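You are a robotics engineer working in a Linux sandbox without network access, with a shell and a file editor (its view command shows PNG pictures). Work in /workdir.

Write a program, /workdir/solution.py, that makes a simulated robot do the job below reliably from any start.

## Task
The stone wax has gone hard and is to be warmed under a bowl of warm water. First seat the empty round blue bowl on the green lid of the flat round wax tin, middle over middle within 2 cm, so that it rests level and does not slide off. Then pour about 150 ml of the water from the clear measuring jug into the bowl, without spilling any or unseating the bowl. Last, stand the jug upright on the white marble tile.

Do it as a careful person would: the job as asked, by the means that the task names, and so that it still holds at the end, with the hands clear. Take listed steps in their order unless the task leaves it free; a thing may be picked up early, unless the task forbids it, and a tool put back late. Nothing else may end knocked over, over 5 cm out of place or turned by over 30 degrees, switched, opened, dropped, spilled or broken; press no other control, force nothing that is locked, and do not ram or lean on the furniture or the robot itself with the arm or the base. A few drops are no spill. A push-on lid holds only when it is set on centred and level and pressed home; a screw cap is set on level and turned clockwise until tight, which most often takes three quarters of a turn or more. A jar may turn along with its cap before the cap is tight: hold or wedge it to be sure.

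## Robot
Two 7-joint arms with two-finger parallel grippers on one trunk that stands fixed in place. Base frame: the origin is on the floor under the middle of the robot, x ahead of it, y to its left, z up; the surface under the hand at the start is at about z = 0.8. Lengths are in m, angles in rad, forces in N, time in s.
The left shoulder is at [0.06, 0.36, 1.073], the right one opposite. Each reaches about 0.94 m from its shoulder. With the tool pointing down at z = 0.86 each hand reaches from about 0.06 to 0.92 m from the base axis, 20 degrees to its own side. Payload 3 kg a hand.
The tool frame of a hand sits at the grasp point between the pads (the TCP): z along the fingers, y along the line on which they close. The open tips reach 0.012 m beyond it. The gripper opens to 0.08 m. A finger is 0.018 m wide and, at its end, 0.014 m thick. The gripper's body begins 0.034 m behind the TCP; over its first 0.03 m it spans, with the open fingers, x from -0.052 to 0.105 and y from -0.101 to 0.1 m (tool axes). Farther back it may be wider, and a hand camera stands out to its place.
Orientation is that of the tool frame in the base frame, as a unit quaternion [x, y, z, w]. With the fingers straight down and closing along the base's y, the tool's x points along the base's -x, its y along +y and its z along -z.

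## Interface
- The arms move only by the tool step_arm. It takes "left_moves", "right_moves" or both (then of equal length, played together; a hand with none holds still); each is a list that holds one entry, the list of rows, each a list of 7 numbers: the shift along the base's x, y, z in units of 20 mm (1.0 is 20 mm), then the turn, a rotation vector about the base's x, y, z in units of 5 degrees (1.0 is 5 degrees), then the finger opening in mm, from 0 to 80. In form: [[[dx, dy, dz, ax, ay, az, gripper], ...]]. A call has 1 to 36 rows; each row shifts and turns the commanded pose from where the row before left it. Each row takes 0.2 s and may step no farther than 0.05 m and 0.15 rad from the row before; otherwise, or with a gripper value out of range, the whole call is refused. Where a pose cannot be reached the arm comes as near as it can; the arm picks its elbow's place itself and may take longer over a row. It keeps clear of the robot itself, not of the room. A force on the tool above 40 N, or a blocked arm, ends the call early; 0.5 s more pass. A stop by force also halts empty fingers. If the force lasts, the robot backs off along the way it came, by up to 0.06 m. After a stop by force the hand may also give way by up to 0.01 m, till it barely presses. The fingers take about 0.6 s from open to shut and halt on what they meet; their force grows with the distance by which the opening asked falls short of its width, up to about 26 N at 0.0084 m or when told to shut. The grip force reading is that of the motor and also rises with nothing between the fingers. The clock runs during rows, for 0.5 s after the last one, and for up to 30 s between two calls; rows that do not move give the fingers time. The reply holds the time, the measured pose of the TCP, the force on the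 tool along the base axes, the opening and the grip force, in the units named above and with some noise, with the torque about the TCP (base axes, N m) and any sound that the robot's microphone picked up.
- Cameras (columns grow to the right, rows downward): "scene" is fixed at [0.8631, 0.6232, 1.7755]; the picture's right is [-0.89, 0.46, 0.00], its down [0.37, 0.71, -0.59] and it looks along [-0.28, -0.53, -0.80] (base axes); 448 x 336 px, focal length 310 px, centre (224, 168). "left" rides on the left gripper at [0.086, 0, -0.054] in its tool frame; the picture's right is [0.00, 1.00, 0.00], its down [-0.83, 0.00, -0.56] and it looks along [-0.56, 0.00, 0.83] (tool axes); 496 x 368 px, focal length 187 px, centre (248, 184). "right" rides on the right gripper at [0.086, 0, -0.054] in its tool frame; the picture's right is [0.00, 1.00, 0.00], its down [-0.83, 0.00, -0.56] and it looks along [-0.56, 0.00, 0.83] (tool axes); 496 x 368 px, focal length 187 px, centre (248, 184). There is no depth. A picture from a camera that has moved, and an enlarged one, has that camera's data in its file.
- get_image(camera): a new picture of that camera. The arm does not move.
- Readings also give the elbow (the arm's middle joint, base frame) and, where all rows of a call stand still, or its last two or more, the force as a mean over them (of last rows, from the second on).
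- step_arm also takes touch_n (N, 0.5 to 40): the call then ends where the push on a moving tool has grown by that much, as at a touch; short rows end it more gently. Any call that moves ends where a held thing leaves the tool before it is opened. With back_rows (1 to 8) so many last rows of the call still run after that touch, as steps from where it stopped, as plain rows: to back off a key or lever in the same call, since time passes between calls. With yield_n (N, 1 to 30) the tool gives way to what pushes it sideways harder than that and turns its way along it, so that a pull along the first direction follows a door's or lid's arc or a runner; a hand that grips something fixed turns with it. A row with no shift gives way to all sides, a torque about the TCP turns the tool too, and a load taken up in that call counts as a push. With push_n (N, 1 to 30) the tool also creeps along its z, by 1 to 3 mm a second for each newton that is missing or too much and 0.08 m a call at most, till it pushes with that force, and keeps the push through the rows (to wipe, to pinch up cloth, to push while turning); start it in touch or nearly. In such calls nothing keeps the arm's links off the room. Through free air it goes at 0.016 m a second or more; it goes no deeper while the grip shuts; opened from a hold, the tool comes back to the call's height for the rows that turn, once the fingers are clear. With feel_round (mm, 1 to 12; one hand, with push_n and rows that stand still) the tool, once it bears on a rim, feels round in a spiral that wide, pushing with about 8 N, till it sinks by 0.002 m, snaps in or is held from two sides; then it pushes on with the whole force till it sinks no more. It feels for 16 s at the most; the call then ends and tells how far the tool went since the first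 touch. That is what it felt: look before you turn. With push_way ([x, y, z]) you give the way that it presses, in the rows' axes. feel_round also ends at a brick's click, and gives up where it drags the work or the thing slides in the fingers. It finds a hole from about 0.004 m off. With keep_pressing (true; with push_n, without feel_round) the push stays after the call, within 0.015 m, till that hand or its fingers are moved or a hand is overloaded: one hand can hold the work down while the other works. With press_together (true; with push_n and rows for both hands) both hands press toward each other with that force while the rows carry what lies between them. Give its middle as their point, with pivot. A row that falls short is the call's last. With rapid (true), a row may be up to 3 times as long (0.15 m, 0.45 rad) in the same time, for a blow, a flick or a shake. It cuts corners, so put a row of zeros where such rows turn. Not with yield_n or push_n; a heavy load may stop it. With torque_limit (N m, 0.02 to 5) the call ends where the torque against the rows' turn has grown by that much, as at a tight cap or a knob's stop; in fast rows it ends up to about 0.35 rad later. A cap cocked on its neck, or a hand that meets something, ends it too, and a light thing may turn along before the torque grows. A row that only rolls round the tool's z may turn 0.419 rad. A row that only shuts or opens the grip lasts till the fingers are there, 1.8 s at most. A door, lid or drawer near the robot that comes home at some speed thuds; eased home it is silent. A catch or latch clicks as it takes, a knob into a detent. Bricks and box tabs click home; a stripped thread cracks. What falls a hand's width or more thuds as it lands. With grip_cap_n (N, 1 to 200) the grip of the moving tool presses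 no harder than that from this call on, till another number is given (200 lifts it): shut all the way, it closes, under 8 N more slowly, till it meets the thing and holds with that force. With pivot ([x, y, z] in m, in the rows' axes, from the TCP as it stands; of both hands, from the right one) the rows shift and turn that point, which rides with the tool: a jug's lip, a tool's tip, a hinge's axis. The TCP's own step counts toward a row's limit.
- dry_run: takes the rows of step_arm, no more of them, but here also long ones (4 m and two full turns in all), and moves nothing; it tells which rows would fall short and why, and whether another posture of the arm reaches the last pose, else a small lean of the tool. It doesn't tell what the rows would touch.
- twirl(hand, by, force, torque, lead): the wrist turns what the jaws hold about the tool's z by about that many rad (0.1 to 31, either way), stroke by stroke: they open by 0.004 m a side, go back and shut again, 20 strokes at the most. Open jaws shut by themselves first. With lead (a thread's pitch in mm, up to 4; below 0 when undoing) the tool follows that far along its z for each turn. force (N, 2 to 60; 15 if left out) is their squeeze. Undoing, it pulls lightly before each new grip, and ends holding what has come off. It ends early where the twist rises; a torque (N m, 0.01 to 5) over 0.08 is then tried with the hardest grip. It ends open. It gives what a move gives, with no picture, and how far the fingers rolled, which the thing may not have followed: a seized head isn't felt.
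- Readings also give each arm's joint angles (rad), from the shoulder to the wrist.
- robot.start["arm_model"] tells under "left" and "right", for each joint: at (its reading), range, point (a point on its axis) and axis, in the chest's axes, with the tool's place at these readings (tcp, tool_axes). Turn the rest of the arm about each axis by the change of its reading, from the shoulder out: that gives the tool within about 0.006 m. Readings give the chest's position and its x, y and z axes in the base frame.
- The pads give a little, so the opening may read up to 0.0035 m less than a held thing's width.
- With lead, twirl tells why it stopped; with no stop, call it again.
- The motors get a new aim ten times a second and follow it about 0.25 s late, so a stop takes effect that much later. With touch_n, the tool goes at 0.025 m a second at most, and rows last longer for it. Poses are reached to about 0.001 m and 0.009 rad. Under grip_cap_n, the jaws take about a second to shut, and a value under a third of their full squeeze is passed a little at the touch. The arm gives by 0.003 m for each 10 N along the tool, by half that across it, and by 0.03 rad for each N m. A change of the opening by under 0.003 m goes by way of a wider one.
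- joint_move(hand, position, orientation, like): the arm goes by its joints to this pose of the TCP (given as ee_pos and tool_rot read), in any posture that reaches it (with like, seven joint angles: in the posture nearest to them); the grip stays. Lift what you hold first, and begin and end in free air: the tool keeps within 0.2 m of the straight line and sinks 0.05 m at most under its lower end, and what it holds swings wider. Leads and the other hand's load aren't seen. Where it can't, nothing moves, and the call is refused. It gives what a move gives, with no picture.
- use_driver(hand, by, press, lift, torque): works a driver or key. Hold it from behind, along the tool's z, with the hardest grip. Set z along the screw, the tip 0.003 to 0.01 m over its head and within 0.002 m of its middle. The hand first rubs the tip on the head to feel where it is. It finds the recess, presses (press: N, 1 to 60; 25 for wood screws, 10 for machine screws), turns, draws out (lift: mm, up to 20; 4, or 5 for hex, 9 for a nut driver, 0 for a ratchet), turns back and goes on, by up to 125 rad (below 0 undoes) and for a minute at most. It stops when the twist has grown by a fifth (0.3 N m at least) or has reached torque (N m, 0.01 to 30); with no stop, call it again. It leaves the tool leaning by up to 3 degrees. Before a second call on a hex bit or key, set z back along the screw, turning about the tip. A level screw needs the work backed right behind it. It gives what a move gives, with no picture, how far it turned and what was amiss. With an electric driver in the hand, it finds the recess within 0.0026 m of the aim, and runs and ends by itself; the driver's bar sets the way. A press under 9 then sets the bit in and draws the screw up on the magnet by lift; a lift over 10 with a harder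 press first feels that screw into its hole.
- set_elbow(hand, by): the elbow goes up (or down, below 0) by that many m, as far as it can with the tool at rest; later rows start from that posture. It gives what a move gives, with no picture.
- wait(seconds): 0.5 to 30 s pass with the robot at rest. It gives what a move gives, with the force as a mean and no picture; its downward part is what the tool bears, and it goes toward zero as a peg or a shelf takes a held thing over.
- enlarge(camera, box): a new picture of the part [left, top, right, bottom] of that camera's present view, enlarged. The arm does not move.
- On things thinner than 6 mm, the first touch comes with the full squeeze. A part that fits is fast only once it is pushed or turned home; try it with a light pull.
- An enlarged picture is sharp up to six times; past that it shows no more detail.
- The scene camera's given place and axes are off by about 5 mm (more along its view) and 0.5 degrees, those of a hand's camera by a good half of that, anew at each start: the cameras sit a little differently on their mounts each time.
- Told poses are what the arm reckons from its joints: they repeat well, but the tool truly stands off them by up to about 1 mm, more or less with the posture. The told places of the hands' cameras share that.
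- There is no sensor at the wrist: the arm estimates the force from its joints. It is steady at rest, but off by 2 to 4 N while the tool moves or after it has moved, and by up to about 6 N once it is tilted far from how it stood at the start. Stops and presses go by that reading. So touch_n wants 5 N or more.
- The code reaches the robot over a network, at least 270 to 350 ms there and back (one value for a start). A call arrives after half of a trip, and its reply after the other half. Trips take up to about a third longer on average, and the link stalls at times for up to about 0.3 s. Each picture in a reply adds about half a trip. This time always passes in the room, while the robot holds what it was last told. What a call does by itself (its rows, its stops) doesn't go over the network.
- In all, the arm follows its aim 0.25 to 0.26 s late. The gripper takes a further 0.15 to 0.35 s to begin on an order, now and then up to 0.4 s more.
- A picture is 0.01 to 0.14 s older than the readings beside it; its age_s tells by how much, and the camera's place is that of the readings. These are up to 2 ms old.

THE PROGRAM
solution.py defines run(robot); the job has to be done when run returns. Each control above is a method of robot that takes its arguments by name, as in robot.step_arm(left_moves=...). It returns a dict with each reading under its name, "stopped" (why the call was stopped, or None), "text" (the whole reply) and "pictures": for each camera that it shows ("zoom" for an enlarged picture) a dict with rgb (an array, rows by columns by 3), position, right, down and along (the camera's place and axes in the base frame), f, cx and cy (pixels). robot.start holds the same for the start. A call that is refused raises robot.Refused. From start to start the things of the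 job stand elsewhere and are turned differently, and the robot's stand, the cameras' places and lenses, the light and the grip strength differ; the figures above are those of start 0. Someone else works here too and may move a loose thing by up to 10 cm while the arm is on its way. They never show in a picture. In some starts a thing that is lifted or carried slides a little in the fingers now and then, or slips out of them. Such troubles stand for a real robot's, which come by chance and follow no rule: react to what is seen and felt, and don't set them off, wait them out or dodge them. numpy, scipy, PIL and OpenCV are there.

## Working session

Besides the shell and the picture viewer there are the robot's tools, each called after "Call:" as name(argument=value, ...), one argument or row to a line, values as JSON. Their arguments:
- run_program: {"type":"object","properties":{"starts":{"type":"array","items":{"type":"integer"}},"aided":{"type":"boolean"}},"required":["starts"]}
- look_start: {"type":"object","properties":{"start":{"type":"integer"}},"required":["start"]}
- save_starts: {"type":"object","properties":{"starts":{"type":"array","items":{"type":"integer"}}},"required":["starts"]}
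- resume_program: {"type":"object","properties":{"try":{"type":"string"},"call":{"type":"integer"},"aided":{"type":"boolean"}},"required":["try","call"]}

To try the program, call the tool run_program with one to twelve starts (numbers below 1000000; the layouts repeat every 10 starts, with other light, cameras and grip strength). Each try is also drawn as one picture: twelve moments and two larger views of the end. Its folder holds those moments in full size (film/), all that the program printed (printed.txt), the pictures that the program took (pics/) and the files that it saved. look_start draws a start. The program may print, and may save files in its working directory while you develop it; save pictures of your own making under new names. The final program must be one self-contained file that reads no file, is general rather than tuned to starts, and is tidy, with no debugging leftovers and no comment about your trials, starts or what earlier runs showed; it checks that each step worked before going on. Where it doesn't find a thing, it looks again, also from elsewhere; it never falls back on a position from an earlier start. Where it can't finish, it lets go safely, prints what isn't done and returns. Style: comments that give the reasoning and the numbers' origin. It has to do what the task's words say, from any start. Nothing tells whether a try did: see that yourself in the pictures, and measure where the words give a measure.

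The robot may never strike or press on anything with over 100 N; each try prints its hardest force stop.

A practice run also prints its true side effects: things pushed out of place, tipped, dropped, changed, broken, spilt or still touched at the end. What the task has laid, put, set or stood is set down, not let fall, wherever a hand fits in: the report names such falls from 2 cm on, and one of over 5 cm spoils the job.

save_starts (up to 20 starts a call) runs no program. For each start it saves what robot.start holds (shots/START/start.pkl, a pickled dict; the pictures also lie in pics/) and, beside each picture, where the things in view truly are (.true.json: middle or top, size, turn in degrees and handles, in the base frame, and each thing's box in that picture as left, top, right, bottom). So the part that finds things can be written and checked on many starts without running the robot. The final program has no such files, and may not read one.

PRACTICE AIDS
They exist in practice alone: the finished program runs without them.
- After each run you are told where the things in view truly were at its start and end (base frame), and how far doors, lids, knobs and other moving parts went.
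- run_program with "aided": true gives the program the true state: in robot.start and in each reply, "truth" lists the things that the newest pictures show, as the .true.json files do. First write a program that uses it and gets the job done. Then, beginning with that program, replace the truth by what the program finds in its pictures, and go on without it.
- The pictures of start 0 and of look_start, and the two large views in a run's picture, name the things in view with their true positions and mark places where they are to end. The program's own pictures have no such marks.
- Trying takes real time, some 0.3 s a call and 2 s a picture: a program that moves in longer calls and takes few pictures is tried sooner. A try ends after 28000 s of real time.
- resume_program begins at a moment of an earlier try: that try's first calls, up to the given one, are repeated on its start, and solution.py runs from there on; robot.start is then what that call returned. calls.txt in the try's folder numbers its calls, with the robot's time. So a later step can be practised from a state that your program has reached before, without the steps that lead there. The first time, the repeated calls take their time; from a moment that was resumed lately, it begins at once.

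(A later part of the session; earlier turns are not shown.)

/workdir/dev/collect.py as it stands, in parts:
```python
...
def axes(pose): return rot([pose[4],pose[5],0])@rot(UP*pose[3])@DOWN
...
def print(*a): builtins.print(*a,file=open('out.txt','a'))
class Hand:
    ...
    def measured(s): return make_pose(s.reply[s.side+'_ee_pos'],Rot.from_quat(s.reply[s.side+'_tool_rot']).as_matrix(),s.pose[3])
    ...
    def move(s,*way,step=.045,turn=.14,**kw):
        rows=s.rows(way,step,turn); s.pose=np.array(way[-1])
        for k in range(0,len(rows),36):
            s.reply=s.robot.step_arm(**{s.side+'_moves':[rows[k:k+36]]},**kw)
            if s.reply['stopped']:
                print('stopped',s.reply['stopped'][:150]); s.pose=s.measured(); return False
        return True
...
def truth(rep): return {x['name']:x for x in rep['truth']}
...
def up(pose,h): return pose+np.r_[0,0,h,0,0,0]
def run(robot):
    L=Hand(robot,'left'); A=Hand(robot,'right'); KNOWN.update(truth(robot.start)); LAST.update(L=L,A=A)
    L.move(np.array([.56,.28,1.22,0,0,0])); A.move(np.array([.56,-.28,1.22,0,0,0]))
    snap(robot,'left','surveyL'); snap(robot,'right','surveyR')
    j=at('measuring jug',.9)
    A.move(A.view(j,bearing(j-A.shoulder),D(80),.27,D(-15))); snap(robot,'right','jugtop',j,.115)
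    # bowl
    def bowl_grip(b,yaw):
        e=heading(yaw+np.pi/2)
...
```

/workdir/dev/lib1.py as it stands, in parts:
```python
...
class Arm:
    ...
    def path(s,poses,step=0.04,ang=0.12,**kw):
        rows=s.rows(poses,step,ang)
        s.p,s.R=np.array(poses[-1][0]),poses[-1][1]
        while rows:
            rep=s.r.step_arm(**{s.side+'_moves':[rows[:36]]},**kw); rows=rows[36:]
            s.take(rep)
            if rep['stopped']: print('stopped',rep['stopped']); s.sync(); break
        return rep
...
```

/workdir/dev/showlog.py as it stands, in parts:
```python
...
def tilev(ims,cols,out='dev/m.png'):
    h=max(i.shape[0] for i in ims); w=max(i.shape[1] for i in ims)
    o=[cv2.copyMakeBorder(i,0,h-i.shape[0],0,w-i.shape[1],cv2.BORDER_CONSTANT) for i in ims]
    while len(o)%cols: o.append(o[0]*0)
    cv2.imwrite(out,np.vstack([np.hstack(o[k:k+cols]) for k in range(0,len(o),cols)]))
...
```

Call:
run_program(
  starts=[30,32,34,35,36,37,38,41,43,45,48,49],
  aided=true,
)

```text
start 30: the program ran to its end; ended at 122 s after 95 calls; force stops 2, the hardest at 40 N; side effects: spilled 56 ml or g; spilled 56 ml, and the words allow no drop; something was spilt; picture: runs/009_start30/film.png
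truly, at the start (base frame, m): water bowl middle [0.681, 0.431, 0.84], turned 85.0 degrees; wax tin lid middle [0.653, 0.05, 0.825], turned -90.0 degrees; measuring jug middle [0.617, -0.45, 0.872], turned -19.0 degrees; marble floor tile middle [0.821, -0.174, 0.804], turned 153.0 degrees
truly, at the end (base frame, m): water bowl middle [0.654, 0.059, 0.872], turned 62.0 degrees; measuring jug middle [0.804, -0.176, 0.881], turned -164.0 degrees; marble floor tile middle [0.822, -0.173, 0.804], turned 152.0 degrees; wipe on the roll middle [1.003, 0.091, 0.908], its own corners [[1.05, 0.07, 0.801], [1.052, 0.071, 1.012], [1.012, 0.142, 1.015], [1.016, 0.143, 0.803]], 3% lying open; started roll of wipes middle [1.02, 0.1, 0.91], turned -90.0 degrees; refill bottle cap middle [1.15, -0.37, 1.018], turned -100.0 degrees; wipe on the roll middle [1.029, 0.124, 0.906], its own corners [[0.963, 0.128, 0.8], [0.96, 0.151, 1.011], [1.052, 0.072, 1.012], [1.051, 0.07, 0.801]], 5% lying open
truly, parts that move: left bench drawer slides from 0 (shut) to 360 (open) mm: 0 at the start, 0 to 0 on the way, 0 at the end

start 32: the program ran to its end; ended at 143 s after 108 calls; force stops 1, the hardest at 40 N; side effects: none; picture: runs/009_start32/film.png
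truly, at the start (base frame, m): water bowl middle [0.751, 0.366, 0.84], turned 124.0 degrees; wax tin lid middle [0.707, 0.0, 0.825], turned -90.0 degrees; measuring jug middle [0.616, -0.327, 0.872], turned -81.0 degrees; marble floor tile middle [0.89, -0.389, 0.804], turned -31.0 degrees; stone wax tin middle [0.707, 0.0, 0.814], turned -90.0 degrees
truly, at the end (base frame, m): water bowl middle [0.701, -0.006, 0.872], turned 35.0 degrees; measuring jug middle [0.853, -0.38, 0.881], turned -180.0 degrees; marble floor tile middle [0.89, -0.389, 0.804], turned -31.0 degrees; stone wax tin middle [0.707, 0.0, 0.814], turned -90.0 degrees; wipe on the roll middle [1.053, 0.041, 0.908], its own corners [[1.1, 0.02, 0.801], [1.102, 0.021, 1.012], [1.062, 0.092, 1.015], [1.066, 0.092, 0.803]], 3% lying open
truly, parts that move: right bench drawer slides from 0 (shut) to 360 (open) mm: 0 at the start, 0 to 0 on the way, 0 at the end; left bench drawer slides from 0 (shut) to 360 (open) mm: 0 at the start, 0 to 0 on the way, 0 at the end

start 34: the program ran to its end; ended at 88 s after 55 calls; force stops 1, the hardest at 40 N; side effects: none; picture: runs/009_start34/film.png
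truly, at the start (base frame, m): water bowl middle [0.841, 0.284, 0.84], turned 16.0 degrees; wax tin lid middle [0.706, 0.0, 0.825], turned -90.0 degrees; measuring jug middle [0.651, -0.296, 0.872], turned 6.0 degrees; marble floor tile middle [0.899, -0.223, 0.804], turned -170.0 degrees; stone wax tin middle [0.706, 0.0, 0.814], turned -90.0 degrees
truly, at the end (base frame, m): water bowl middle [0.699, -0.007, 0.872], turned -14.0 degrees; measuring jug middle [0.883, -0.225, 0.881], turned -172.0 degrees; marble floor tile middle [0.899, -0.223, 0.804], turned -170.0 degrees; stone wax tin middle [0.706, 0.0, 0.814], turned -90.0 degrees; wipe on the roll middle [1.053, 0.041, 0.908], its own corners [[1.1, 0.02, 0.801], [1.102, 0.021, 1.012], [1.062, 0.092, 1.015], [1.066, 0.093, 0.803]], 3% lying open; started roll of wipes middle [1.07, 0.05, 0.91], turned -90.0 degrees; wipe on the roll middle [1.079, 0.074, 0.906], its own corners [[1.013, 0.078, 0.8], [1.01, 0.101, 1.011], [1.102, 0.022, 1.012], [1.101, 0.02, 0.801]], 5% lying open; stone cleaner refill bottle middle [1.2, -0.42, 0.911], turned -100.0 degrees
truly, parts that move: right bench drawer slides from 0 (shut) to 360 (open) mm: 0 at the start, 0 to 0 on the way, 0 at the end; left bench drawer slides from 0 (shut) to 360 (open) mm: 0 at the start, 0 to 0 on the way, 0 at the end

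start 35: the program ran to its end; ended at 119 s after 89 calls; force stops 0; side effects: jug tipped; spilled 299 ml or g; spilled 299 ml, and the words allow no drop; something was spilt; picture: runs/009_start35/film.png
truly, at the start (base frame, m): water bowl middle [0.551, 0.305, 0.84], turned 170.0 degrees; wax tin lid middle [0.65, -0.131, 0.825], turned -90.0 degrees; measuring jug middle [0.512, -0.534, 0.872], turned -152.0 degrees; marble floor tile middle [0.845, -0.502, 0.804], turned -77.0 degrees; stone wax tin middle [0.65, -0.131, 0.814], turned -90.0 degrees; wipe on the roll middle [0.953, 0.041, 0.908], its own corners [[1.0, 0.02, 0.801], [1.002, 0.021, 1.012], [0.962, 0.092, 1.015], [0.966, 0.092, 0.803]], 3% lying open; started roll of wipes middle [0.97, 0.05, 0.91], turned -90.0 degrees; wipe on the roll middle [0.979, 0.074, 0.906], its own corners [[0.913, 0.078, 0.8], [0.91, 0.101, 1.011], [1.002, 0.022, 1.012], [1.001, 0.02, 0.801]], 5% lying open
truly, at the end (base frame, m): water bowl middle [0.644, -0.132, 0.872], turned 135.0 degrees; measuring jug middle [0.295, -0.073, 0.065], turned 140.0 degrees; marble floor tile middle [0.845, -0.502, 0.804], turned -77.0 degrees
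truly, parts that move: left bench drawer slides from 0 (shut) to 360 (open) mm: 0 at the start, 0 to 0 on the way, 0 at the end; right bench drawer slides from 0 (shut) to 360 (open) mm: 0 at the start, 0 to 0 on the way, 0 at the end

start 36: the program ran to its end; ended at 76 s after 55 calls; force stops 1, the hardest at 40 N; side effects: none; picture: runs/009_start36/film.png
truly, at the start (base frame, m): water bowl middle [0.693, 0.369, 0.84], turned 35.0 degrees; wax tin lid middle [0.732, 0.0, 0.825], turned -90.0 degrees; measuring jug middle [0.605, -0.484, 0.872], turned -71.0 degrees; marble floor tile middle [0.936, -0.199, 0.804], turned 68.0 degrees; stone wax tin middle [0.732, 0.0, 0.814], turned -90.0 degrees
truly, at the end (base frame, m): water bowl middle [0.732, 0.007, 0.872], turned 10.0 degrees; measuring jug middle [0.887, -0.203, 0.881], turned -172.0 degrees; marble floor tile middle [0.936, -0.199, 0.804], turned 68.0 degrees; wipe on the roll middle [0.953, 0.041, 0.908], its own corners [[1.0, 0.02, 0.801], [1.002, 0.021, 1.012], [0.962, 0.092, 1.015], [0.966, 0.092, 0.803]], 3% lying open; started roll of wipes middle [0.97, 0.05, 0.91], turned -90.0 degrees; wipe on the roll middle [0.979, 0.074, 0.906], its own corners [[0.913, 0.078, 0.8], [0.91, 0.101, 1.011], [1.002, 0.022, 1.012], [1.001, 0.02, 0.801]], 5% lying open; stone cleaner refill bottle middle [1.1, -0.42, 0.911], turned -100.0 degrees; wax applicator middle [1.14, -0.2, 0.827], turned -90.0 degrees; sponge middle [1.03, 0.19, 0.816]

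start 37: the program ran to its end; ended at 78 s after 55 calls; force stops 2, the hardest at 40 N; side effects: none; picture: runs/009_start37/film.png
truly, at the start (base frame, m): water bowl middle [0.721, 0.274, 0.84], turned 120.0 degrees; wax tin lid middle [0.655, 0.05, 0.825], turned -90.0 degrees; measuring jug middle [0.642, -0.346, 0.872], turned 19.0 degrees; marble floor tile middle [0.902, -0.287, 0.804], turned 139.0 degrees
truly, at the end (base frame, m): water bowl middle [0.652, 0.049, 0.872], turned 99.0 degrees; wax tin lid middle [0.655, 0.05, 0.825], turned -90.0 degrees; measuring jug middle [0.886, -0.288, 0.881], turned -175.0 degrees; marble floor tile middle [0.902, -0.287, 0.804], turned 139.0 degrees; stone wax tin middle [0.655, 0.05, 0.814], turned -90.0 degrees; left bench drawer middle [0.739, 0.262, 0.682], slid to 0.0 (shut 0.0, open 0.36); stone cleaner refill bottle middle [1.2, -0.37, 0.911], turned -100.0 degrees
truly, parts that move: right bench drawer slides from 0 (shut) to 360 (open) mm: 0 at the start, 0 to 0 on the way, 0 at the end; left bench drawer slides from 0 (shut) to 360 (open) mm: 0 at the start, 0 to 0 on the way, 0 at the end

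start 38: the program ran to its end; ended at 71 s after 55 calls; force stops 1, the hardest at 40 N; side effects: none; picture: runs/009_start38/film.png
truly, at the start (base frame, m): water bowl middle [0.707, 0.17, 0.84], turned 48.0 degrees; wax tin lid middle [0.715, -0.05, 0.825], turned -90.0 degrees; measuring jug middle [0.56, -0.255, 0.872], turned 108.0 degrees; marble floor tile middle [0.804, -0.444, 0.804], turned -47.0 degrees; stone wax tin middle [0.715, -0.05, 0.814], turned -90.0 degrees
truly, at the end (base frame, m): water bowl middle [0.711, -0.048, 0.872], turned 32.0 degrees; wax tin lid middle [0.715, -0.05, 0.825], turned -90.0 degrees; measuring jug middle [0.789, -0.437, 0.881], turned 175.0 degrees; marble floor tile middle [0.804, -0.444, 0.804], turned -47.0 degrees; stone wax tin middle [0.715, -0.05, 0.814], turned -90.0 degrees; wipe on the roll middle [0.953, -0.009, 0.908], its own corners [[1.0, -0.03, 0.801], [1.002, -0.029, 1.012], [0.962, 0.042, 1.015], [0.966, 0.043, 0.803]], 3% lying open; started roll of wipes middle [0.97, 0.0, 0.91], turned -90.0 degrees; wipe on the roll middle [0.979, 0.024, 0.906], its own corners [[0.913, 0.028, 0.8], [0.91, 0.051, 1.011], [1.002, -0.028, 1.012], [1.001, -0.03, 0.801]], 5% lying open; refill bottle cap middle [1.1, -0.47, 1.018], turned -100.0 degrees; stone cleaner refill bottle middle [1.1, -0.47, 0.911], turned -100.0 degrees; funnel middle [0.8, -0.8, 0.862], turned -30.0 degrees

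start 41: the program ran to its end; ended at 82 s after 55 calls; force stops 2, the hardest at 40 N; side effects: none; picture: runs/009_start41/film.png
truly, at the start (base frame, m): water bowl middle [0.656, 0.454, 0.84], turned 10.0 degrees; wax tin lid middle [0.65, 0.124, 0.825], turned -90.0 degrees; measuring jug middle [0.515, -0.345, 0.872], turned -42.0 degrees; marble floor tile middle [0.825, -0.367, 0.804], turned 99.0 degrees; stone wax tin middle [0.65, 0.124, 0.814], turned -90.0 degrees
truly, at the end (base frame, m): water bowl middle [0.647, 0.126, 0.872], turned -20.0 degrees; measuring jug middle [0.809, -0.366, 0.881], turned 180.0 degrees; marble floor tile middle [0.825, -0.367, 0.804], turned 99.0 degrees; stone cleaner refill bottle middle [1.1, -0.42, 0.911], turned -100.0 degrees; funnel middle [0.8, -0.75, 0.862], turned -30.0 degrees; wipe on the roll middle [0.953, 0.041, 0.908], its own corners [[1.0, 0.02, 0.801], [1.002, 0.021, 1.012], [0.962, 0.092, 1.015], [0.966, 0.092, 0.803]], 3% lying open; started roll of wipes middle [0.97, 0.05, 0.91], turned -90.0 degrees
truly, parts that move: left bench drawer slides from 0 (shut) to 360 (open) mm: 0 at the start, 0 to 0 on the way, 0 at the end

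start 43: the program ran to its end; ended at 114 s after 77 calls; force stops 0; side effects: none; picture: runs/009_start43/film.png
truly, at the start (base frame, m): water bowl middle [0.828, 0.35, 0.84], turned -124.0 degrees; wax tin lid middle [0.7, -0.048, 0.825], turned -90.0 degrees; measuring jug middle [0.565, -0.452, 0.872], turned -28.0 degrees; marble floor tile middle [0.928, -0.322, 0.804], turned 163.0 degrees; stone wax tin middle [0.7, -0.048, 0.814], turned -90.0 degrees
truly, at the end (base frame, m): water bowl middle [0.703, -0.037, 0.872], turned -148.0 degrees; measuring jug middle [0.904, -0.323, 0.881], turned -177.0 degrees; marble floor tile middle [0.928, -0.322, 0.804], turned 163.0 degrees; refill bottle cap middle [1.15, -0.42, 1.018], turned -100.0 degrees; stone cleaner refill bottle middle [1.15, -0.42, 0.911], turned -100.0 degrees; wipe on the roll middle [1.003, 0.041, 0.908], its own corners [[1.05, 0.02, 0.801], [1.052, 0.021, 1.012], [1.012, 0.092, 1.015], [1.016, 0.092, 0.803]], 3% lying open; wax applicator middle [1.19, -0.2, 0.827], turned -90.0 degrees; started roll of wipes middle [1.02, 0.05, 0.91], turned -90.0 degrees
truly, parts that move: left bench drawer slides from 0 (shut) to 360 (open) mm: 0 at the start, 0 to 0 on the way, 0 at the end

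start 45: the program ran to its end; ended at 77 s after 55 calls; force stops 0; side effects: none; picture: runs/009_start45/film.png
truly, at the start (base frame, m): water bowl middle [0.551, 0.305, 0.84], turned 170.0 degrees; wax tin lid middle [0.65, -0.131, 0.825], turned -90.0 degrees; measuring jug middle [0.512, -0.534, 0.872], turned -152.0 degrees; marble floor tile middle [0.845, -0.502, 0.804], turned -77.0 degrees; stone wax tin middle [0.65, -0.131, 0.814], turned -90.0 degrees
truly, at the end (base frame, m): water bowl middle [0.643, -0.135, 0.872], turned 131.0 degrees; measuring jug middle [0.828, -0.5, 0.881], turned 170.0 degrees; marble floor tile middle [0.845, -0.502, 0.804], turned -77.0 degrees; funnel middle [0.8, -0.75, 0.862], turned -30.0 degrees; stone cleaner refill bottle middle [1.1, -0.42, 0.911], turned -100.0 degrees; stone wax tin middle [0.65, -0.131, 0.814], turned -89.0 degrees
truly, parts that move: left bench drawer slides from 0 (shut) to 360 (open) mm: 0 at the start, 0 to 0 on the way, 0 at the end

start 48: the program ran to its end; ended at 73 s after 55 calls; force stops 1, the hardest at 45 N; side effects: none; picture: runs/009_start48/film.png
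truly, at the start (base frame, m): water bowl middle [0.707, 0.17, 0.84], turned 48.0 degrees; wax tin lid middle [0.715, -0.05, 0.825], turned -90.0 degrees; measuring jug middle [0.56, -0.255, 0.872], turned 108.0 degrees; marble floor tile middle [0.804, -0.444, 0.804], turned -47.0 degrees
truly, at the end (base frame, m): water bowl middle [0.712, -0.049, 0.872], turned 32.0 degrees; wax tin lid middle [0.715, -0.05, 0.825], turned -90.0 degrees; measuring jug middle [0.788, -0.438, 0.881], turned 174.0 degrees; marble floor tile middle [0.804, -0.444, 0.804], turned -47.0 degrees; refill bottle cap middle [1.1, -0.47, 1.018], turned -100.0 degrees; stone cleaner refill bottle middle [1.1, -0.47, 0.911], turned -100.0 degrees; funnel middle [0.8, -0.8, 0.862], turned -30.0 degrees

start 49: the program ran to its end; ended at 77 s after 55 calls; force stops 1, the hardest at 40 N; side effects: none; picture: runs/009_start49/film.png
truly, at the start (base frame, m): water bowl middle [0.79, 0.457, 0.84], turned 165.0 degrees; wax tin lid middle [0.695, 0.0, 0.825], turned -90.0 degrees; measuring jug middle [0.611, -0.17, 0.872], turned 95.0 degrees; marble floor tile middle [0.887, -0.172, 0.804], turned 152.0 degrees; stone wax tin middle [0.695, 0.0, 0.814], turned -90.0 degrees
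truly, at the end (base frame, m): water bowl middle [0.696, 0.011, 0.872], turned 138.0 degrees; wax tin lid middle [0.695, 0.0, 0.825], turned -90.0 degrees; measuring jug middle [0.863, -0.17, 0.881], turned -170.0 degrees; marble floor tile middle [0.887, -0.172, 0.804], turned 152.0 degrees; stone wax tin middle [0.695, 0.0, 0.814], turned -90.0 degrees; wipe on the roll middle [0.953, 0.041, 0.908], its own corners [[1.0, 0.02, 0.801], [1.002, 0.021, 1.012], [0.962, 0.092, 1.015], [0.966, 0.092, 0.803]], 3% lying open; started roll of wipes middle [0.97, 0.05, 0.91], turned -90.0 degrees; wipe on the roll middle [0.979, 0.074, 0.906], its own corners [[0.913, 0.078, 0.8], [0.91, 0.101, 1.011], [1.002, 0.022, 1.012], [1.001, 0.02, 0.801]], 5% lying open; refill bottle cap middle [1.1, -0.42, 1.018], turned -100.0 degrees; wax applicator middle [1.14, -0.2, 0.827], turned -90.0 degrees; stone cleaner refill bottle middle [1.1, -0.42, 0.911], turned -100.0 degrees
```

```bash
cd /workdir; for d in runs/009*; do echo $d $(grep -c . $d/out.txt) $(grep -E 'lost|dry|stopped' $d/out.txt | grep -v 'changed by as much' | cut -c1-170); done
```

```text
runs/009_start30 45 stopped stopped in row 9 (left hand): the held thing left the tool; the commanded pose is now the measured one bowllost bowl [0.67, 0.296, 0.84] 76 t0 | lid [0.653, 0.05, 0.825] -90 t0 | jug [0.617, -0.45, 0.872] -19 t0 | tile [0.821, -0.174, 0.804] 153 t0 0.0798 0.0801 stopped stopped in row 2 (left hand): the force on the tool passed its limit at 40 N (the readings are from after the stop); the commanded pose is now the mea stopped stopped in row 2 (right hand): the force on the tool passed its limit at 40 N (the readings are from after the stop); the commanded pose is now the me stopped stopped in row 9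 (right hand): the held thing left the tool; the commanded pose is now the measured one juglost bowl [0.654, 0.059, 0.872] 62 t0 | lid [0.653, 0.05, 0.825] -91 t0 | jug [0.676, -0.295, 0.875] -161 t3 | tile [0.821, -0.174, 0.804] 153 t0 0.0398 0.0801
runs/009_start32 48 stopped stopped in row 9 (left hand): the held thing left the tool; the commanded pose is now the measured one bowllost bowl [0.736, 0.224, 0.84] 100 t0 | lid [0.707, 0.0, 0.825] -90 t0 | jug [0.616, -0.327, 0.872] -81 t0 | tile [0.89, -0.389, 0.804] -31 t0 0.0801 0.0801 stopped stopped in row 2 (left hand): the force on the tool passed its limit at 40 N (the readings are from after the stop); the commanded pose is now the mea juglost bowl [0.701, -0.006, 0.872] 35 t0 | lid [0.707, 0.0, 0.825] -90 t0 | jug [0.853, -0.38, 0.881] -180 t0 | tile [0.89, -0.389, 0.804] -31 t0 0.0399 0.0801 dry right hand would fall short: row 2, 3 (row 2: joint 7 at its end (1 is at the shoulder); short by 0.013 m and 0.227 rad; another posture of the arm reaches the last p juglost bowl [0.701, -0.006, 0.872] 35 t0 | lid [0.707, 0.0, 0.825] -90 t0 | jug [0.853, -0.38, 0.881] -180 t0 | tile [0.89, -0.389, 0.804] -31 t0 0.0399 0.0801 dry right hand would fall short: row 2, 3 (row 2: joint 7 at its end (1 is at the shoulder); short by 0.006 m and 0.122 rad; another posture of the arm reaches the last p juglost bowl [0.701, -0.006, 0.872] 35 t0 | lid [0.707, 0.0, 0.825] -90 t0 | jug [0.853, -0.38, 0.881] -180 t0 | tile [0.89, -0.389, 0.804] -31 t0 0.0399 0.0801
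runs/009_start34 25 stopped stopped in row 4 (right hand): the force on the tool passed its limit at 40 N (the readings are from after the stop); the commanded pose is now the me
runs/009_start35 37 stopped stopped in row 7 (right hand): the held thing left the tool; the commanded pose is now the measured one juglost bowl [0.644, -0.132, 0.872] 135 t0 | lid [0.65, -0.131, 0.825] -90 t0 | jug [0.295, -0.073, 0.065] 140 t86 | tile [0.845, -0.502, 0.804] -77 t0 0.0403 0.0799 juglost bowl [0.644, -0.132, 0.872] 135 t0 | lid [0.65, -0.131, 0.825] -90 t0 | jug [0.295, -0.073, 0.065] 140 t86 | tile [0.845, -0.502, 0.804] -77 t0 0.0403 0.0799 juglost bowl [0.644, -0.132, 0.872] 135 t0 | lid [0.65, -0.131, 0.825] -90 t0 | jug [0.295, -0.073, 0.065] 140 t86 | tile [0.845, -0.502, 0.804] -77 t0 0.0403 0.0796
runs/009_start36 25 stopped stopped in row 2 (left hand): the force on the tool passed its limit at 40 N (the readings are from after the stop); the commanded pose is now the mea
runs/009_start37 26 stopped stopped in row 2 (right hand): the force on the tool passed its limit at 40 N (the readings are from after the stop); the commanded pose is now the me stopped stopped in row 2 (right hand): the force on the tool passed its limit at 40 N (the readings are from after the stop); the commanded pose is now the me
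runs/009_start38 25 stopped stopped in row 2 (right hand): the force on the tool passed its limit at 40 N (the readings are from after the stop); the commanded pose is now the me
runs/009_start41 26 stopped stopped in row 2 (left hand): the force on the tool passed its limit at 40 N (the readings are from after the stop) (hand on the other arm); the comma stopped stopped in row 2 (right hand): the force on the tool passed its limit at 40 N (the readings are from after the stop); the commanded pose is now the me
runs/009_start43 34 stopped stopped in row 3 (right hand): the held thing left the tool; the commanded pose is now the measured one juglost bowl [0.703, -0.037, 0.872] -148 t0 | lid [0.7, -0.048, 0.825] -90 t0 | jug [0.574, -0.457, 0.872] -33 t0 | tile [0.928, -0.322, 0.804] 163 t0 0.0398 0.0795
runs/009_start45 24
runs/009_start48 25 stopped stopped in row 5 (left hand): the force on the tool passed its limit at 45 N (the readings are from after the stop) (hand on the other arm); the comma
runs/009_start49 25 stopped stopped in row 2 (right hand): the force on the tool passed its limit at 40 N (the readings are from after the stop); the commanded pose is now the me
```

```bash
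cd /workdir; cat > dev/brief.py <<'E'
import sys,re
for d in sys.argv[1:]:
    print('==',d)
    for l in open(d+'/out.txt'):
        l=l.strip()
        if l.startswith('stopped'): print('   !',l[16:75]); continue
        m=re.match(r'(\w+) (bowl.*?) \| (lid.*?) \| (jug.*?) \| tile.*t\d+ (.*)',l)
        if m:
            t=m[1]; print('  ',t,(m[4] if t.startswith('jug') else m[2]) if t[:3] in('jug','bow') or t[:4] in ('tinn','tinu') else '',m[5] if t in('bowllift','bowlheld','juglift','jugheld','jugover') else '',end=';')
    print()
E
python3 dev/brief.py runs/009_start{30,32,35,43}; for s in 34 36 37 38 41 48 49; do echo $s $(grep -B1 -A1 'passed its limit' runs/009_start$s/out.txt | cut -c1-32 | awk '{print $1,($1=="stopped"?$5$6:"")}'); done
```

```text
== runs/009_start30
   surveyL  ;   surveyR  ;   jugtop jug [0.617, -0.45, 0.872] -19 t0 ;   bowlpre bowl [0.681, 0.431, 0.84] 85 t0 ;   bowllift bowl [0.679, 0.435, 0.883] 88 t3 0.0044 0.0801;   tin  ;   ! in row 9 (left hand): the held thing left the tool; the com
   tinnear bowl [0.67, 0.296, 0.84] 76 t0 ;   tinunder bowl [0.67, 0.296, 0.84] 76 t0 ;   bowlheld bowl [0.67, 0.296, 0.84] 76 t0 0.0 0.0801;   bowllost bowl [0.67, 0.296, 0.84] 76 t0 ;   bowlpre bowl [0.67, 0.296, 0.84] 76 t0 ;   bowllift bowl [0.668, 0.306, 0.885] 83 t3 0.0026 0.0801;   tin  ;   tinnear bowl [0.662, 0.17, 0.886] 62 t3 ;   tinunder bowl [0.654, 0.06, 0.886] 62 t2 ;   bowlheld bowl [0.654, 0.06, 0.886] 62 t2 0.0026 0.0801;   ! in row 7 (left hand): the force on the tool changed by as m
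   bowlafter bowl [0.654, 0.059, 0.872] 62 t0 ;   ! in row 2 (left hand): the force on the tool passed its limi
   seated  ;   jugtop jug [0.617, -0.45, 0.872] -19 t0 ;   jugpre jug [0.617, -0.45, 0.872] -19 t0 ;   ! in row 2 (right hand): the force on the tool passed its lim
   jugshut jug [0.617, -0.45, 0.872] -19 t0 ;   juglift jug [0.618, -0.45, 0.897] -19 t0 0.0398 0.0484;   ! in row 9 (right hand): the held thing left the tool; the co
   jugheld jug [0.664, -0.406, 0.879] 19 t3 0.0398 0.0;   jugheld jug [0.641, -0.388, 0.876] 23 t1 0.0398 0.0;   jugover jug [0.638, -0.393, 0.901] 25 t29 0.0398 0.0;   juglost jug [0.676, -0.295, 0.875] -161 t3 ;   jugtop jug [0.66, -0.285, 0.872] -160 t0 ;   jugpre jug [0.66, -0.285, 0.872] -160 t0 ;   jugshut jug [0.66, -0.285, 0.872] -160 t0 ;   juglift jug [0.659, -0.284, 0.896] -159 t1 0.0398 0.0481;   jugheld jug [0.609, -0.333, 1.015] -165 t1 0.0398 0.0481;   jugheld jug [0.609, -0.333, 1.015] -165 t1 0.0398 0.0481;   jugover jug [0.806, -0.175, 0.905] -164 t3 0.0398 0.0478;   ! in row 10 (right hand): the force on the tool changed by as
   jugafter jug [0.804, -0.176, 0.881] -164 t0 ;
== runs/009_start32
   surveyL  ;   surveyR  ;   jugtop jug [0.616, -0.327, 0.872] -81 t0 ;   bowlpre bowl [0.751, 0.366, 0.84] 124 t0 ;   bowllift bowl [0.748, 0.359, 0.887] 120 t2 0.0036 0.0801;   tin  ;   ! in row 9 (left hand): the held thing left the tool; the com
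   tinnear bowl [0.736, 0.224, 0.84] 100 t0 ;   tinunder bowl [0.736, 0.224, 0.84] 100 t0 ;   bowlheld bowl [0.736, 0.224, 0.84] 100 t0 0.0 0.0801;   bowllost bowl [0.736, 0.224, 0.84] 100 t0 ;   bowlpre bowl [0.736, 0.224, 0.84] 100 t0 ;   bowllift bowl [0.731, 0.217, 0.888] 53 t2 0.0027 0.0801;   tin  ;   tinnear bowl [0.714, 0.104, 0.888] 35 t2 ;   tinunder bowl [0.7, -0.005, 0.889] 35 t2 ;   bowlheld bowl [0.7, -0.005, 0.889] 35 t2 0.0027 0.0801;   ! in row 10 (left hand): the force on the tool changed by as 
   bowlafter bowl [0.701, -0.006, 0.872] 35 t0 ;   ! in row 2 (left hand): the force on the tool passed its limi
   seated  ;   jugtop jug [0.616, -0.327, 0.872] -81 t0 ;   jugpre jug [0.616, -0.327, 0.872] -81 t0 ;   jugshut jug [0.615, -0.322, 0.872] -81 t0 ;   juglift jug [0.61, -0.329, 0.873] -75 t1 0.0399 0.0405;   jugheld jug [0.585, -0.344, 0.985] -180 t5 0.0399 0.0045;   jugheld jug [0.585, -0.344, 0.984] -180 t5 0.0399 0.0045;   jugover jug [0.854, -0.38, 0.883] -180 t1 0.0399 0.0045;   juglost jug [0.853, -0.38, 0.881] -180 t0 ;   jugtop jug [0.853, -0.38, 0.881] -180 t0 ;   jugpre jug [0.853, -0.38, 0.881] -180 t0 ;   jugshut jug [0.853, -0.38, 0.881] -180 t0 ;   juglift jug [0.853, -0.38, 0.881] -180 t0 0.0399 0.0;   juglost jug [0.853, -0.38, 0.881] -180 t0 ;   jugtop jug [0.853, -0.38, 0.881] -180 t0 ;   jugpre jug [0.853, -0.38, 0.881] -180 t0 ;   jugshut jug [0.853, -0.38, 0.881] -180 t0 ;   juglift jug [0.853, -0.38, 0.881] -180 t0 0.0399 0.0;   juglost jug [0.853, -0.38, 0.881] -180 t0 ;   jugafter jug [0.853, -0.38, 0.881] -180 t0 ;
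== runs/009_start35
   surveyL  ;   surveyR  ;   jugtop jug [0.512, -0.534, 0.872] -152 t0 ;   bowlpre bowl [0.551, 0.305, 0.84] 170 t0 ;   bowllift bowl [0.546, 0.301, 0.887] 168 t2 0.0043 0.0799;   tin  ;   tinnear bowl [0.62, -0.026, 0.888] 134 t2 ;   tinunder bowl [0.644, -0.132, 0.888] 134 t2 ;   bowlheld bowl [0.644, -0.133, 0.888] 134 t2 0.0043 0.0799;   ! in row 9 (left hand): the force on the tool changed by as m
   bowlafter bowl [0.644, -0.132, 0.872] 135 t0 ;   seated  ;   jugtop jug [0.512, -0.534, 0.872] -152 t0 ;   jugpre jug [0.512, -0.534, 0.872] -152 t0 ;   jugshut jug [0.512, -0.534, 0.872] -152 t0 ;   juglift jug [0.512, -0.534, 0.896] -152 t1 0.0403 0.0482;   ! in row 7 (right hand): the held thing left the tool; the co
   jugheld jug [0.297, -0.491, 0.577] 8 t102 0.0403 0.0;   jugheld jug [0.204, -0.707, 0.564] 173 t73 0.0403 0.0;   jugover jug [0.286, -0.123, 0.104] 91 t93 0.0403 0.0;   juglost jug [0.295, -0.073, 0.065] 140 t86 ;   jugtop jug [0.295, -0.073, 0.065] 140 t86 ;   jugpre jug [0.295, -0.073, 0.065] 140 t86 ;   jugshut jug [0.295, -0.073, 0.065] 140 t86 ;   juglift jug [0.295, -0.073, 0.065] 140 t86 0.0403 0.0;   juglost jug [0.295, -0.073, 0.065] 140 t86 ;   jugtop jug [0.295, -0.073, 0.065] 140 t86 ;   jugpre jug [0.295, -0.073, 0.065] 140 t86 ;   jugshut jug [0.295, -0.073, 0.065] 140 t86 ;   juglift jug [0.295, -0.073, 0.065] 140 t86 0.0403 0.0;   juglost jug [0.295, -0.073, 0.065] 140 t86 ;   jugafter jug [0.295, -0.073, 0.065] 140 t86 ;
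== runs/009_start43
   surveyL  ;   surveyR  ;   jugtop jug [0.565, -0.452, 0.872] -28 t0 ;   bowlpre bowl [0.828, 0.35, 0.84] -124 t0 ;   bowllift bowl [0.824, 0.361, 0.887] -116 t2 0.0027 0.08;   tin  ;   tinnear bowl [0.736, 0.068, 0.889] -148 t2 ;   tinunder bowl [0.703, -0.037, 0.889] -148 t2 ;   bowlheld bowl [0.703, -0.037, 0.889] -148 t2 0.0027 0.08;   ! in row 9 (left hand): the force on the tool changed by as m
   bowlafter bowl [0.703, -0.037, 0.872] -148 t0 ;   seated  ;   jugtop jug [0.565, -0.452, 0.872] -28 t0 ;   jugpre jug [0.565, -0.452, 0.872] -28 t0 ;   jugshut jug [0.565, -0.452, 0.872] -28 t0 ;   juglift jug [0.566, -0.452, 0.875] -31 t4 0.0398 0.0372;   ! in row 3 (right hand): the held thing left the tool; the co
   jugheld jug [0.574, -0.457, 0.872] -33 t0 0.0398 0.0;   jugheld jug [0.574, -0.457, 0.872] -33 t0 0.0398 0.0;   jugover jug [0.574, -0.457, 0.872] -33 t0 0.0398 0.0;   juglost jug [0.574, -0.457, 0.872] -33 t0 ;   jugtop jug [0.574, -0.457, 0.872] -33 t0 ;   jugpre jug [0.574, -0.457, 0.872] -33 t0 ;   jugshut jug [0.574, -0.457, 0.872] -33 t0 ;   juglift jug [0.577, -0.459, 0.888] -33 t4 0.0398 0.048;   jugheld jug [0.61, -0.348, 1.008] -177 t4 0.0398 0.048;   jugheld jug [0.61, -0.348, 1.008] -177 t4 0.0398 0.048;   jugover jug [0.907, -0.323, 0.902] -177 t4 0.0398 0.048;   ! in row 8 (right hand): the force on the tool changed by as 
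   jugafter jug [0.904, -0.323, 0.881] -177 t0 ;
34 stopped 9(left stopped 4(right bowlafter
36 bowlafter stopped 2(left seated
37 bowlafter stopped 2(right seated -- jugpre stopped 2(right w
38 bowlafter stopped 2(right seated
41 bowlafter stopped 2(left seated -- jugpre stopped 2(right w
48 stopped 9(left stopped 5(left bowlafter
49 bowlafter stopped 2(right seated
```

```bash
cd /workdir; cat > dev/t1.py <<'E'
import pickle,glob,cv2,numpy as np,sys
sys.path.insert(0,'dev'); from showlog import tilev
ims=[]
for d in sorted(glob.glob('runs/00[89]_*')):
    L=pickle.load(open(d+'/log.pkl','rb'))
    print(d[-2:],[(e['tag'][3:],e['rep']['right_gripper_force'],e['rep']['right_width'],round(e['truth']['measuring jug']['centre'][2]-e['rep']['right_ee_pos'][2],4)) for e in L if e['tag'] in('jugshut','juglift','jugover')][:6], [e['rep']['left_gripper_force'] for e in L if e['tag']=='bowllift'])
    if d[-2:] in('32','43'):
        for e in [e for e in L if e['tag'] in('jugshut','juglift')][:2 if d[-2:]=='32' else 4]:
            im=cv2.resize(e['pic']['rgb'][150:350,130:370,::-1],None,fx=2,fy=2,interpolation=cv2.INTER_CUBIC); im=cv2.convertScaleAbs(im,alpha=1.6); cv2.putText(im,d[-2:]+e['tag'],(3,14),0,.5,(0,255,255),1); ims.append(im)
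tilev(ims,3)
E
python3 dev/t1.py; grep -h 'limit' runs/009*/out.txt | cut -c17-40,80-190 | sort | uniq -c
```

```text
21 [('shut', 39.8, 0.0483, -0.0433), ('lift', 39.4, 0.0481, -0.0444), ('over', 38.9, 0.0478, -0.0459)] [40.4]
23 [('shut', 24.6, 0.0485, -0.043), ('lift', 23.4, 0.0481, -0.0457), ('over', 22.8, 0.0481, -0.0465)] [24.5]
29 [('shut', 29.0, 0.0484, -0.0437), ('lift', 28.7, 0.0481, -0.0453), ('over', 28.6, 0.0481, -0.0454)] [29.3]
30 [('shut', 34.8, 0.0484, -0.0434), ('lift', 34.9, 0.0484, -0.0425), ('over', 24.9, 0.0, -0.1541), ('shut', 35.7, 0.0484, -0.0432), ('lift', 34.2, 0.0481, -0.0439), ('over', 32.9, 0.0478, -0.0494)] [34.6, 35.1]
32 [('shut', 31.2, 0.0483, -0.0506), ('lift', 0.0, 0.0405, -0.076), ('over', 31.0, 0.0045, -0.0811), ('shut', 23.7, 0.0, -0.1043), ('lift', 24.3, 0.0, -0.129), ('shut', 23.8, 0.0, -0.1034)] [31.0, 31.2]
34 [('shut', 42.4, 0.0483, -0.0426), ('lift', 41.4, 0.0481, -0.0439), ('over', 41.2, 0.0481, -0.0445)] [42.6]
35 [('shut', 23.5, 0.0482, -0.043), ('lift', 22.3, 0.0482, -0.0436), ('over', 16.6, 0.0, -0.952), ('shut', 18.2, 0.0, -0.8501), ('lift', 18.0, 0.0, -0.8746), ('shut', 18.9, 0.0, -0.8502)] [23.1]
36 [('shut', 39.1, 0.0477, -0.0502), ('lift', 39.2, 0.0477, -0.0495), ('over', 37.7, 0.0474, -0.0576)] [38.5]
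37 [('shut', 36.7, 0.0484, -0.0425), ('lift', 36.0, 0.0481, -0.0444), ('over', 35.1, 0.0481, -0.0453)] [36.6]
38 [('shut', 42.8, 0.0479, -0.0499), ('lift', 42.8, 0.0479, -0.0489), ('over', 43.1, 0.0479, -0.0502)] [42.9]
41 [('shut', 27.2, 0.0485, -0.0425), ('lift', 26.1, 0.048, -0.0453), ('over', 25.7, 0.048, -0.046)] [27.7]
43 [('shut', 21.4, 0.0485, -0.043), ('lift', 20.5, 0.0372, -0.068), ('over', 16.4, 0.0, -0.096), ('shut', 21.1, 0.0485, -0.0413), ('lift', 19.7, 0.048, -0.0504), ('over', 19.8, 0.048, -0.0501)] [21.0]
45 [('shut', 20.9, 0.0485, -0.0433), ('lift', 19.5, 0.048, -0.0458), ('over', 20.3, 0.048, -0.047)] [21.0]
48 [('shut', 31.4, 0.0462, -0.0609), ('lift', 31.0, 0.0462, -0.0608), ('over', 30.8, 0.0462, -0.0616)] [31.4]
49 [('shut', 21.7, 0.0479, -0.0513), ('lift', 21.6, 0.0478, -0.0588), ('over', 20.3, 0.0472, -0.0622)] [22.0]
      1 in row 2 (left hand): th 40 N (the readings are from after the stop) (hand on the other arm); the comma
      3 in row 2 (left hand): th 40 N (the readings are from after the stop); the commanded pose is now the mea
      6 in row 2 (right hand): tt 40 N (the readings are from after the stop); the commanded pose is now the me
      1 in row 4 (right hand): tt 40 N (the readings are from after the stop); the commanded pose is now the me
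      1 in row 5 (left hand): th 45 N (the readings are from after the stop) (hand on the other arm); the comma
```

View /workdir/dev/m.png

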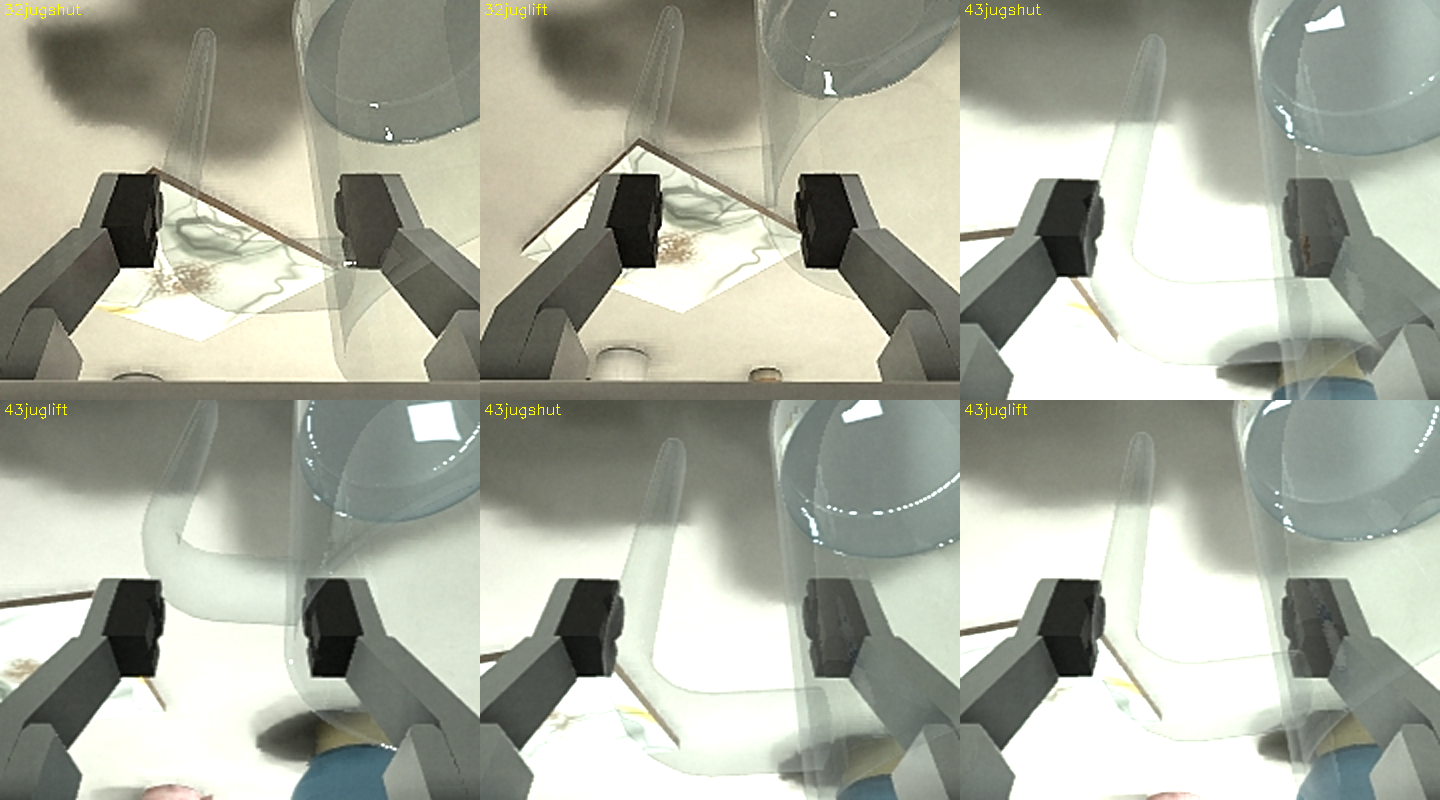

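```bash
cd /workdir; for s in 30 35 43; do echo $s; awk '{printf "%s:%s:%s ",$1,$2,substr($4,1,4)}' runs/009_start$s/calls.txt | cut -c300-1000; echo; done
python3 - <<'E'
s=open('/workdir/dev/collect.py').read()
s=s[:s.index('def run(robot)')]
s+='''
def rel(A,tag):
    T=truth(A.reply).get('measuring jug'); m=A.measured()
    if T is None: print(tag,'none'); return
    print(tag,A.reply['clock'],m[:4].round(3),'rel',(axes(m).T@(np.array(T['centre'])-m[:3])*1000).round(0),'tilt',T['tilt'],'w',A.reply['right_width'],A.reply['right_gripper_force'],A.reply['right_ft_force'][2])
'''
open('/workdir/dev/base2.py','w').write(s)
E
cat dev/base2.py > solution.py; cat >> solution.py <<'E'
def run(robot):
    A=Hand(robot,'right'); A.opening=0; rel(A,'start'); robot.get_image(camera='right')
    A.reply=robot.wait(seconds=4); rel(A,'wait')
    d=np.array([.66,-.3,0])-A.pose[:3]; d[2]=0; d/=np.linalg.norm(d)
    for k in range(8):
        if not A.move(A.pose+np.r_[d*.03,0,0,0],step=.01): break
        rel(A,'low')
    for k in range(6):
        if not A.move(up(A.pose,.02),step=.007): break
        rel(A,'up')
    for k in range(6):
        if not A.move(A.pose+np.r_[-d*.02,-.15*np.sign(A.pose[3]),0,0],step=.01,turn=.05): break
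        rel(A,'high')
    rel(A,'end')
E
```

```text
30
34.9:get_ 26:37.0:step 27:37.4:get_ 28:41.9:step 29:43.7:step 30:45.7:step 31:46.0:get_ 32:47.9:step 33:48.2:get_ 34:48.7:enla 35:50.7:step 36:51.0:get_ 37:51.4:enla 38:54.0:step 39:54.3:get_ 40:54.8:enla 41:55.2:get_ 42:57.7:step 43:59.3:step 44:61.1:step 45:61.4:get_ 46:62.7:step 47:63.0:get_ 48:63.4:enla 49:64.8:step 50:67.8:step 51:68.1:get_ 52:68.5:enla 53:69.0:dry_ 54:72.6:step 55:72.9:get_ 56:73.4:enla 57:74.9:step 58:76.5:step 59:78.8:step 60:79.1:get_ 61:80.9:step 62:81.2:get_ 63:81.6:dry_ 64:84.0:step 65:84.3:get_ 66:84.8:get_ 67:85.2:enla 68:85.7:get_ 69:87.9:step 70:89.7:step 71:90.0:get_ 72:92.7:step 73:93.0:get_ 74:93.5:enla 75:94.0:dry_ 76:97.6:step 77:97.9:get_ 78:98.3:enla 79

35
37.1:step 26:38.9:step 27:39.2:get_ 28:42.4:step 29:42.8:get_ 30:43.2:enla 31:44.9:step 32:48.5:step 33:48.8:get_ 34:49.2:enla 35:49.7:dry_ 36:52.5:step 37:52.8:get_ 38:53.3:enla 39:56.0:step 40:58.9:step 41:61.2:step 42:61.5:get_ 43:63.2:step 44:63.5:get_ 45:64.0:dry_ 46:66.2:step 47:66.5:get_ 48:67.0:get_ 49:67.4:enla 50:67.8:get_ 51:70.2:step 52:71.8:step 53:72.2:get_ 54:76.5:step 55:76.8:get_ 56:77.3:enla 57:77.9:dry_ 58:79.5:step 59:79.8:get_ 60:80.3:enla 61:81.7:step 62:84.5:step 63:86.4:step 64:86.7:get_ 65:88.3:step 66:88.5:get_ 67:90.7:step 68:92.3:step 69:92.7:get_ 70:94.1:step 71:94.4:get_ 72:94.9:enla 73:95.3:dry_ 74:97.0:step 75:97.3:get_ 76:97.8:enla 77:99.1:step 78:102.0:step 7

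43
38.1:step 26:40.0:step 27:40.4:get_ 28:43.4:step 29:43.8:get_ 30:44.4:enla 31:46.9:step 32:49.4:step 33:49.8:get_ 34:50.3:enla 35:50.9:dry_ 36:54.5:step 37:54.8:get_ 38:55.4:enla 39:56.8:step 40:59.6:step 41:61.8:step 42:62.1:get_ 43:64.7:step 44:65.0:get_ 45:65.6:dry_ 46:67.0:step 47:67.5:get_ 48:68.0:get_ 49:68.6:enla 50:69.1:get_ 51:71.4:step 52:73.2:step 53:73.6:get_ 54:76.9:step 55:77.3:get_ 56:77.9:enla 57:78.5:dry_ 58:82.1:step 59:82.4:get_ 60:82.9:enla 61:84.4:step 62:87.3:step 63:89.5:step 64:89.8:get_ 65:91.5:step 66:92.0:get_ 67:92.5:dry_ 68:100.8:step 69:101.2:get_ 70:101.8:get_ 71:102.4:enla 72:106.2:step 73:106.6:get_ 74:109.2:step 75:110.8:step 76:113.0:step 77:113.3:get_ 
```

Call:
resume_program(
  try="runs/009_start35",
  call=44,
  aided=true,
)

```text
start 35: the program ran to its end; ended at 101 s after 22 calls; force stops 0; side effects: jug is still touched; picture: runs/010_start35/film.png
truly, at the start (base frame, m): water bowl middle [0.551, 0.305, 0.84], turned 170.0 degrees; wax tin lid middle [0.65, -0.131, 0.825], turned -90.0 degrees; measuring jug middle [0.512, -0.534, 0.872], turned -152.0 degrees; marble floor tile middle [0.845, -0.502, 0.804], turned -77.0 degrees; stone wax tin middle [0.65, -0.131, 0.814], turned -90.0 degrees; wipe on the roll middle [0.953, 0.041, 0.908], its own corners [[1.0, 0.02, 0.801], [1.002, 0.021, 1.012], [0.962, 0.092, 1.015], [0.966, 0.092, 0.803]], 3% lying open; started roll of wipes middle [0.97, 0.05, 0.91], turned -90.0 degrees; wipe on the roll middle [0.979, 0.074, 0.906], its own corners [[0.913, 0.078, 0.8], [0.91, 0.101, 1.011], [1.002, 0.022, 1.012], [1.001, 0.02, 0.801]], 5% lying open
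truly, at the end (base frame, m): water bowl middle [0.644, -0.132, 0.872], turned 135.0 degrees; wax tin lid middle [0.65, -0.131, 0.825], turned -90.0 degrees; measuring jug middle [0.543, -0.412, 0.998], turned -102.0 degrees; marble floor tile middle [0.845, -0.502, 0.804], turned -77.0 degrees; stone wax tin middle [0.65, -0.131, 0.814], turned -90.0 degrees; funnel middle [0.8, -0.75, 0.862], turned -30.0 degrees
```

Call:
resume_program(
  try="runs/009_start30",
  call=62,
  aided=true,
)

```text
start 30: the program ran to its end; ended at 117 s after 22 calls; force stops 2, the hardest at 40 N; side effects: jug is still touched; picture: runs/011_start30/film.png
truly, at the start (base frame, m): water bowl middle [0.681, 0.431, 0.84], turned 85.0 degrees; wax tin lid middle [0.653, 0.05, 0.825], turned -90.0 degrees; measuring jug middle [0.617, -0.45, 0.872], turned -19.0 degrees; marble floor tile middle [0.821, -0.174, 0.804], turned 153.0 degrees
truly, at the end (base frame, m): water bowl middle [0.654, 0.059, 0.872], turned 62.0 degrees; wax tin lid middle [0.653, 0.05, 0.825], turned -91.0 degrees; measuring jug middle [0.646, -0.316, 0.988], turned -89.0 degrees; marble floor tile middle [0.821, -0.174, 0.804], turned 153.0 degrees; stone wax tin middle [0.653, 0.05, 0.814], turned -91.0 degrees; funnel middle [0.85, -0.7, 0.862], turned -30.0 degrees
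```

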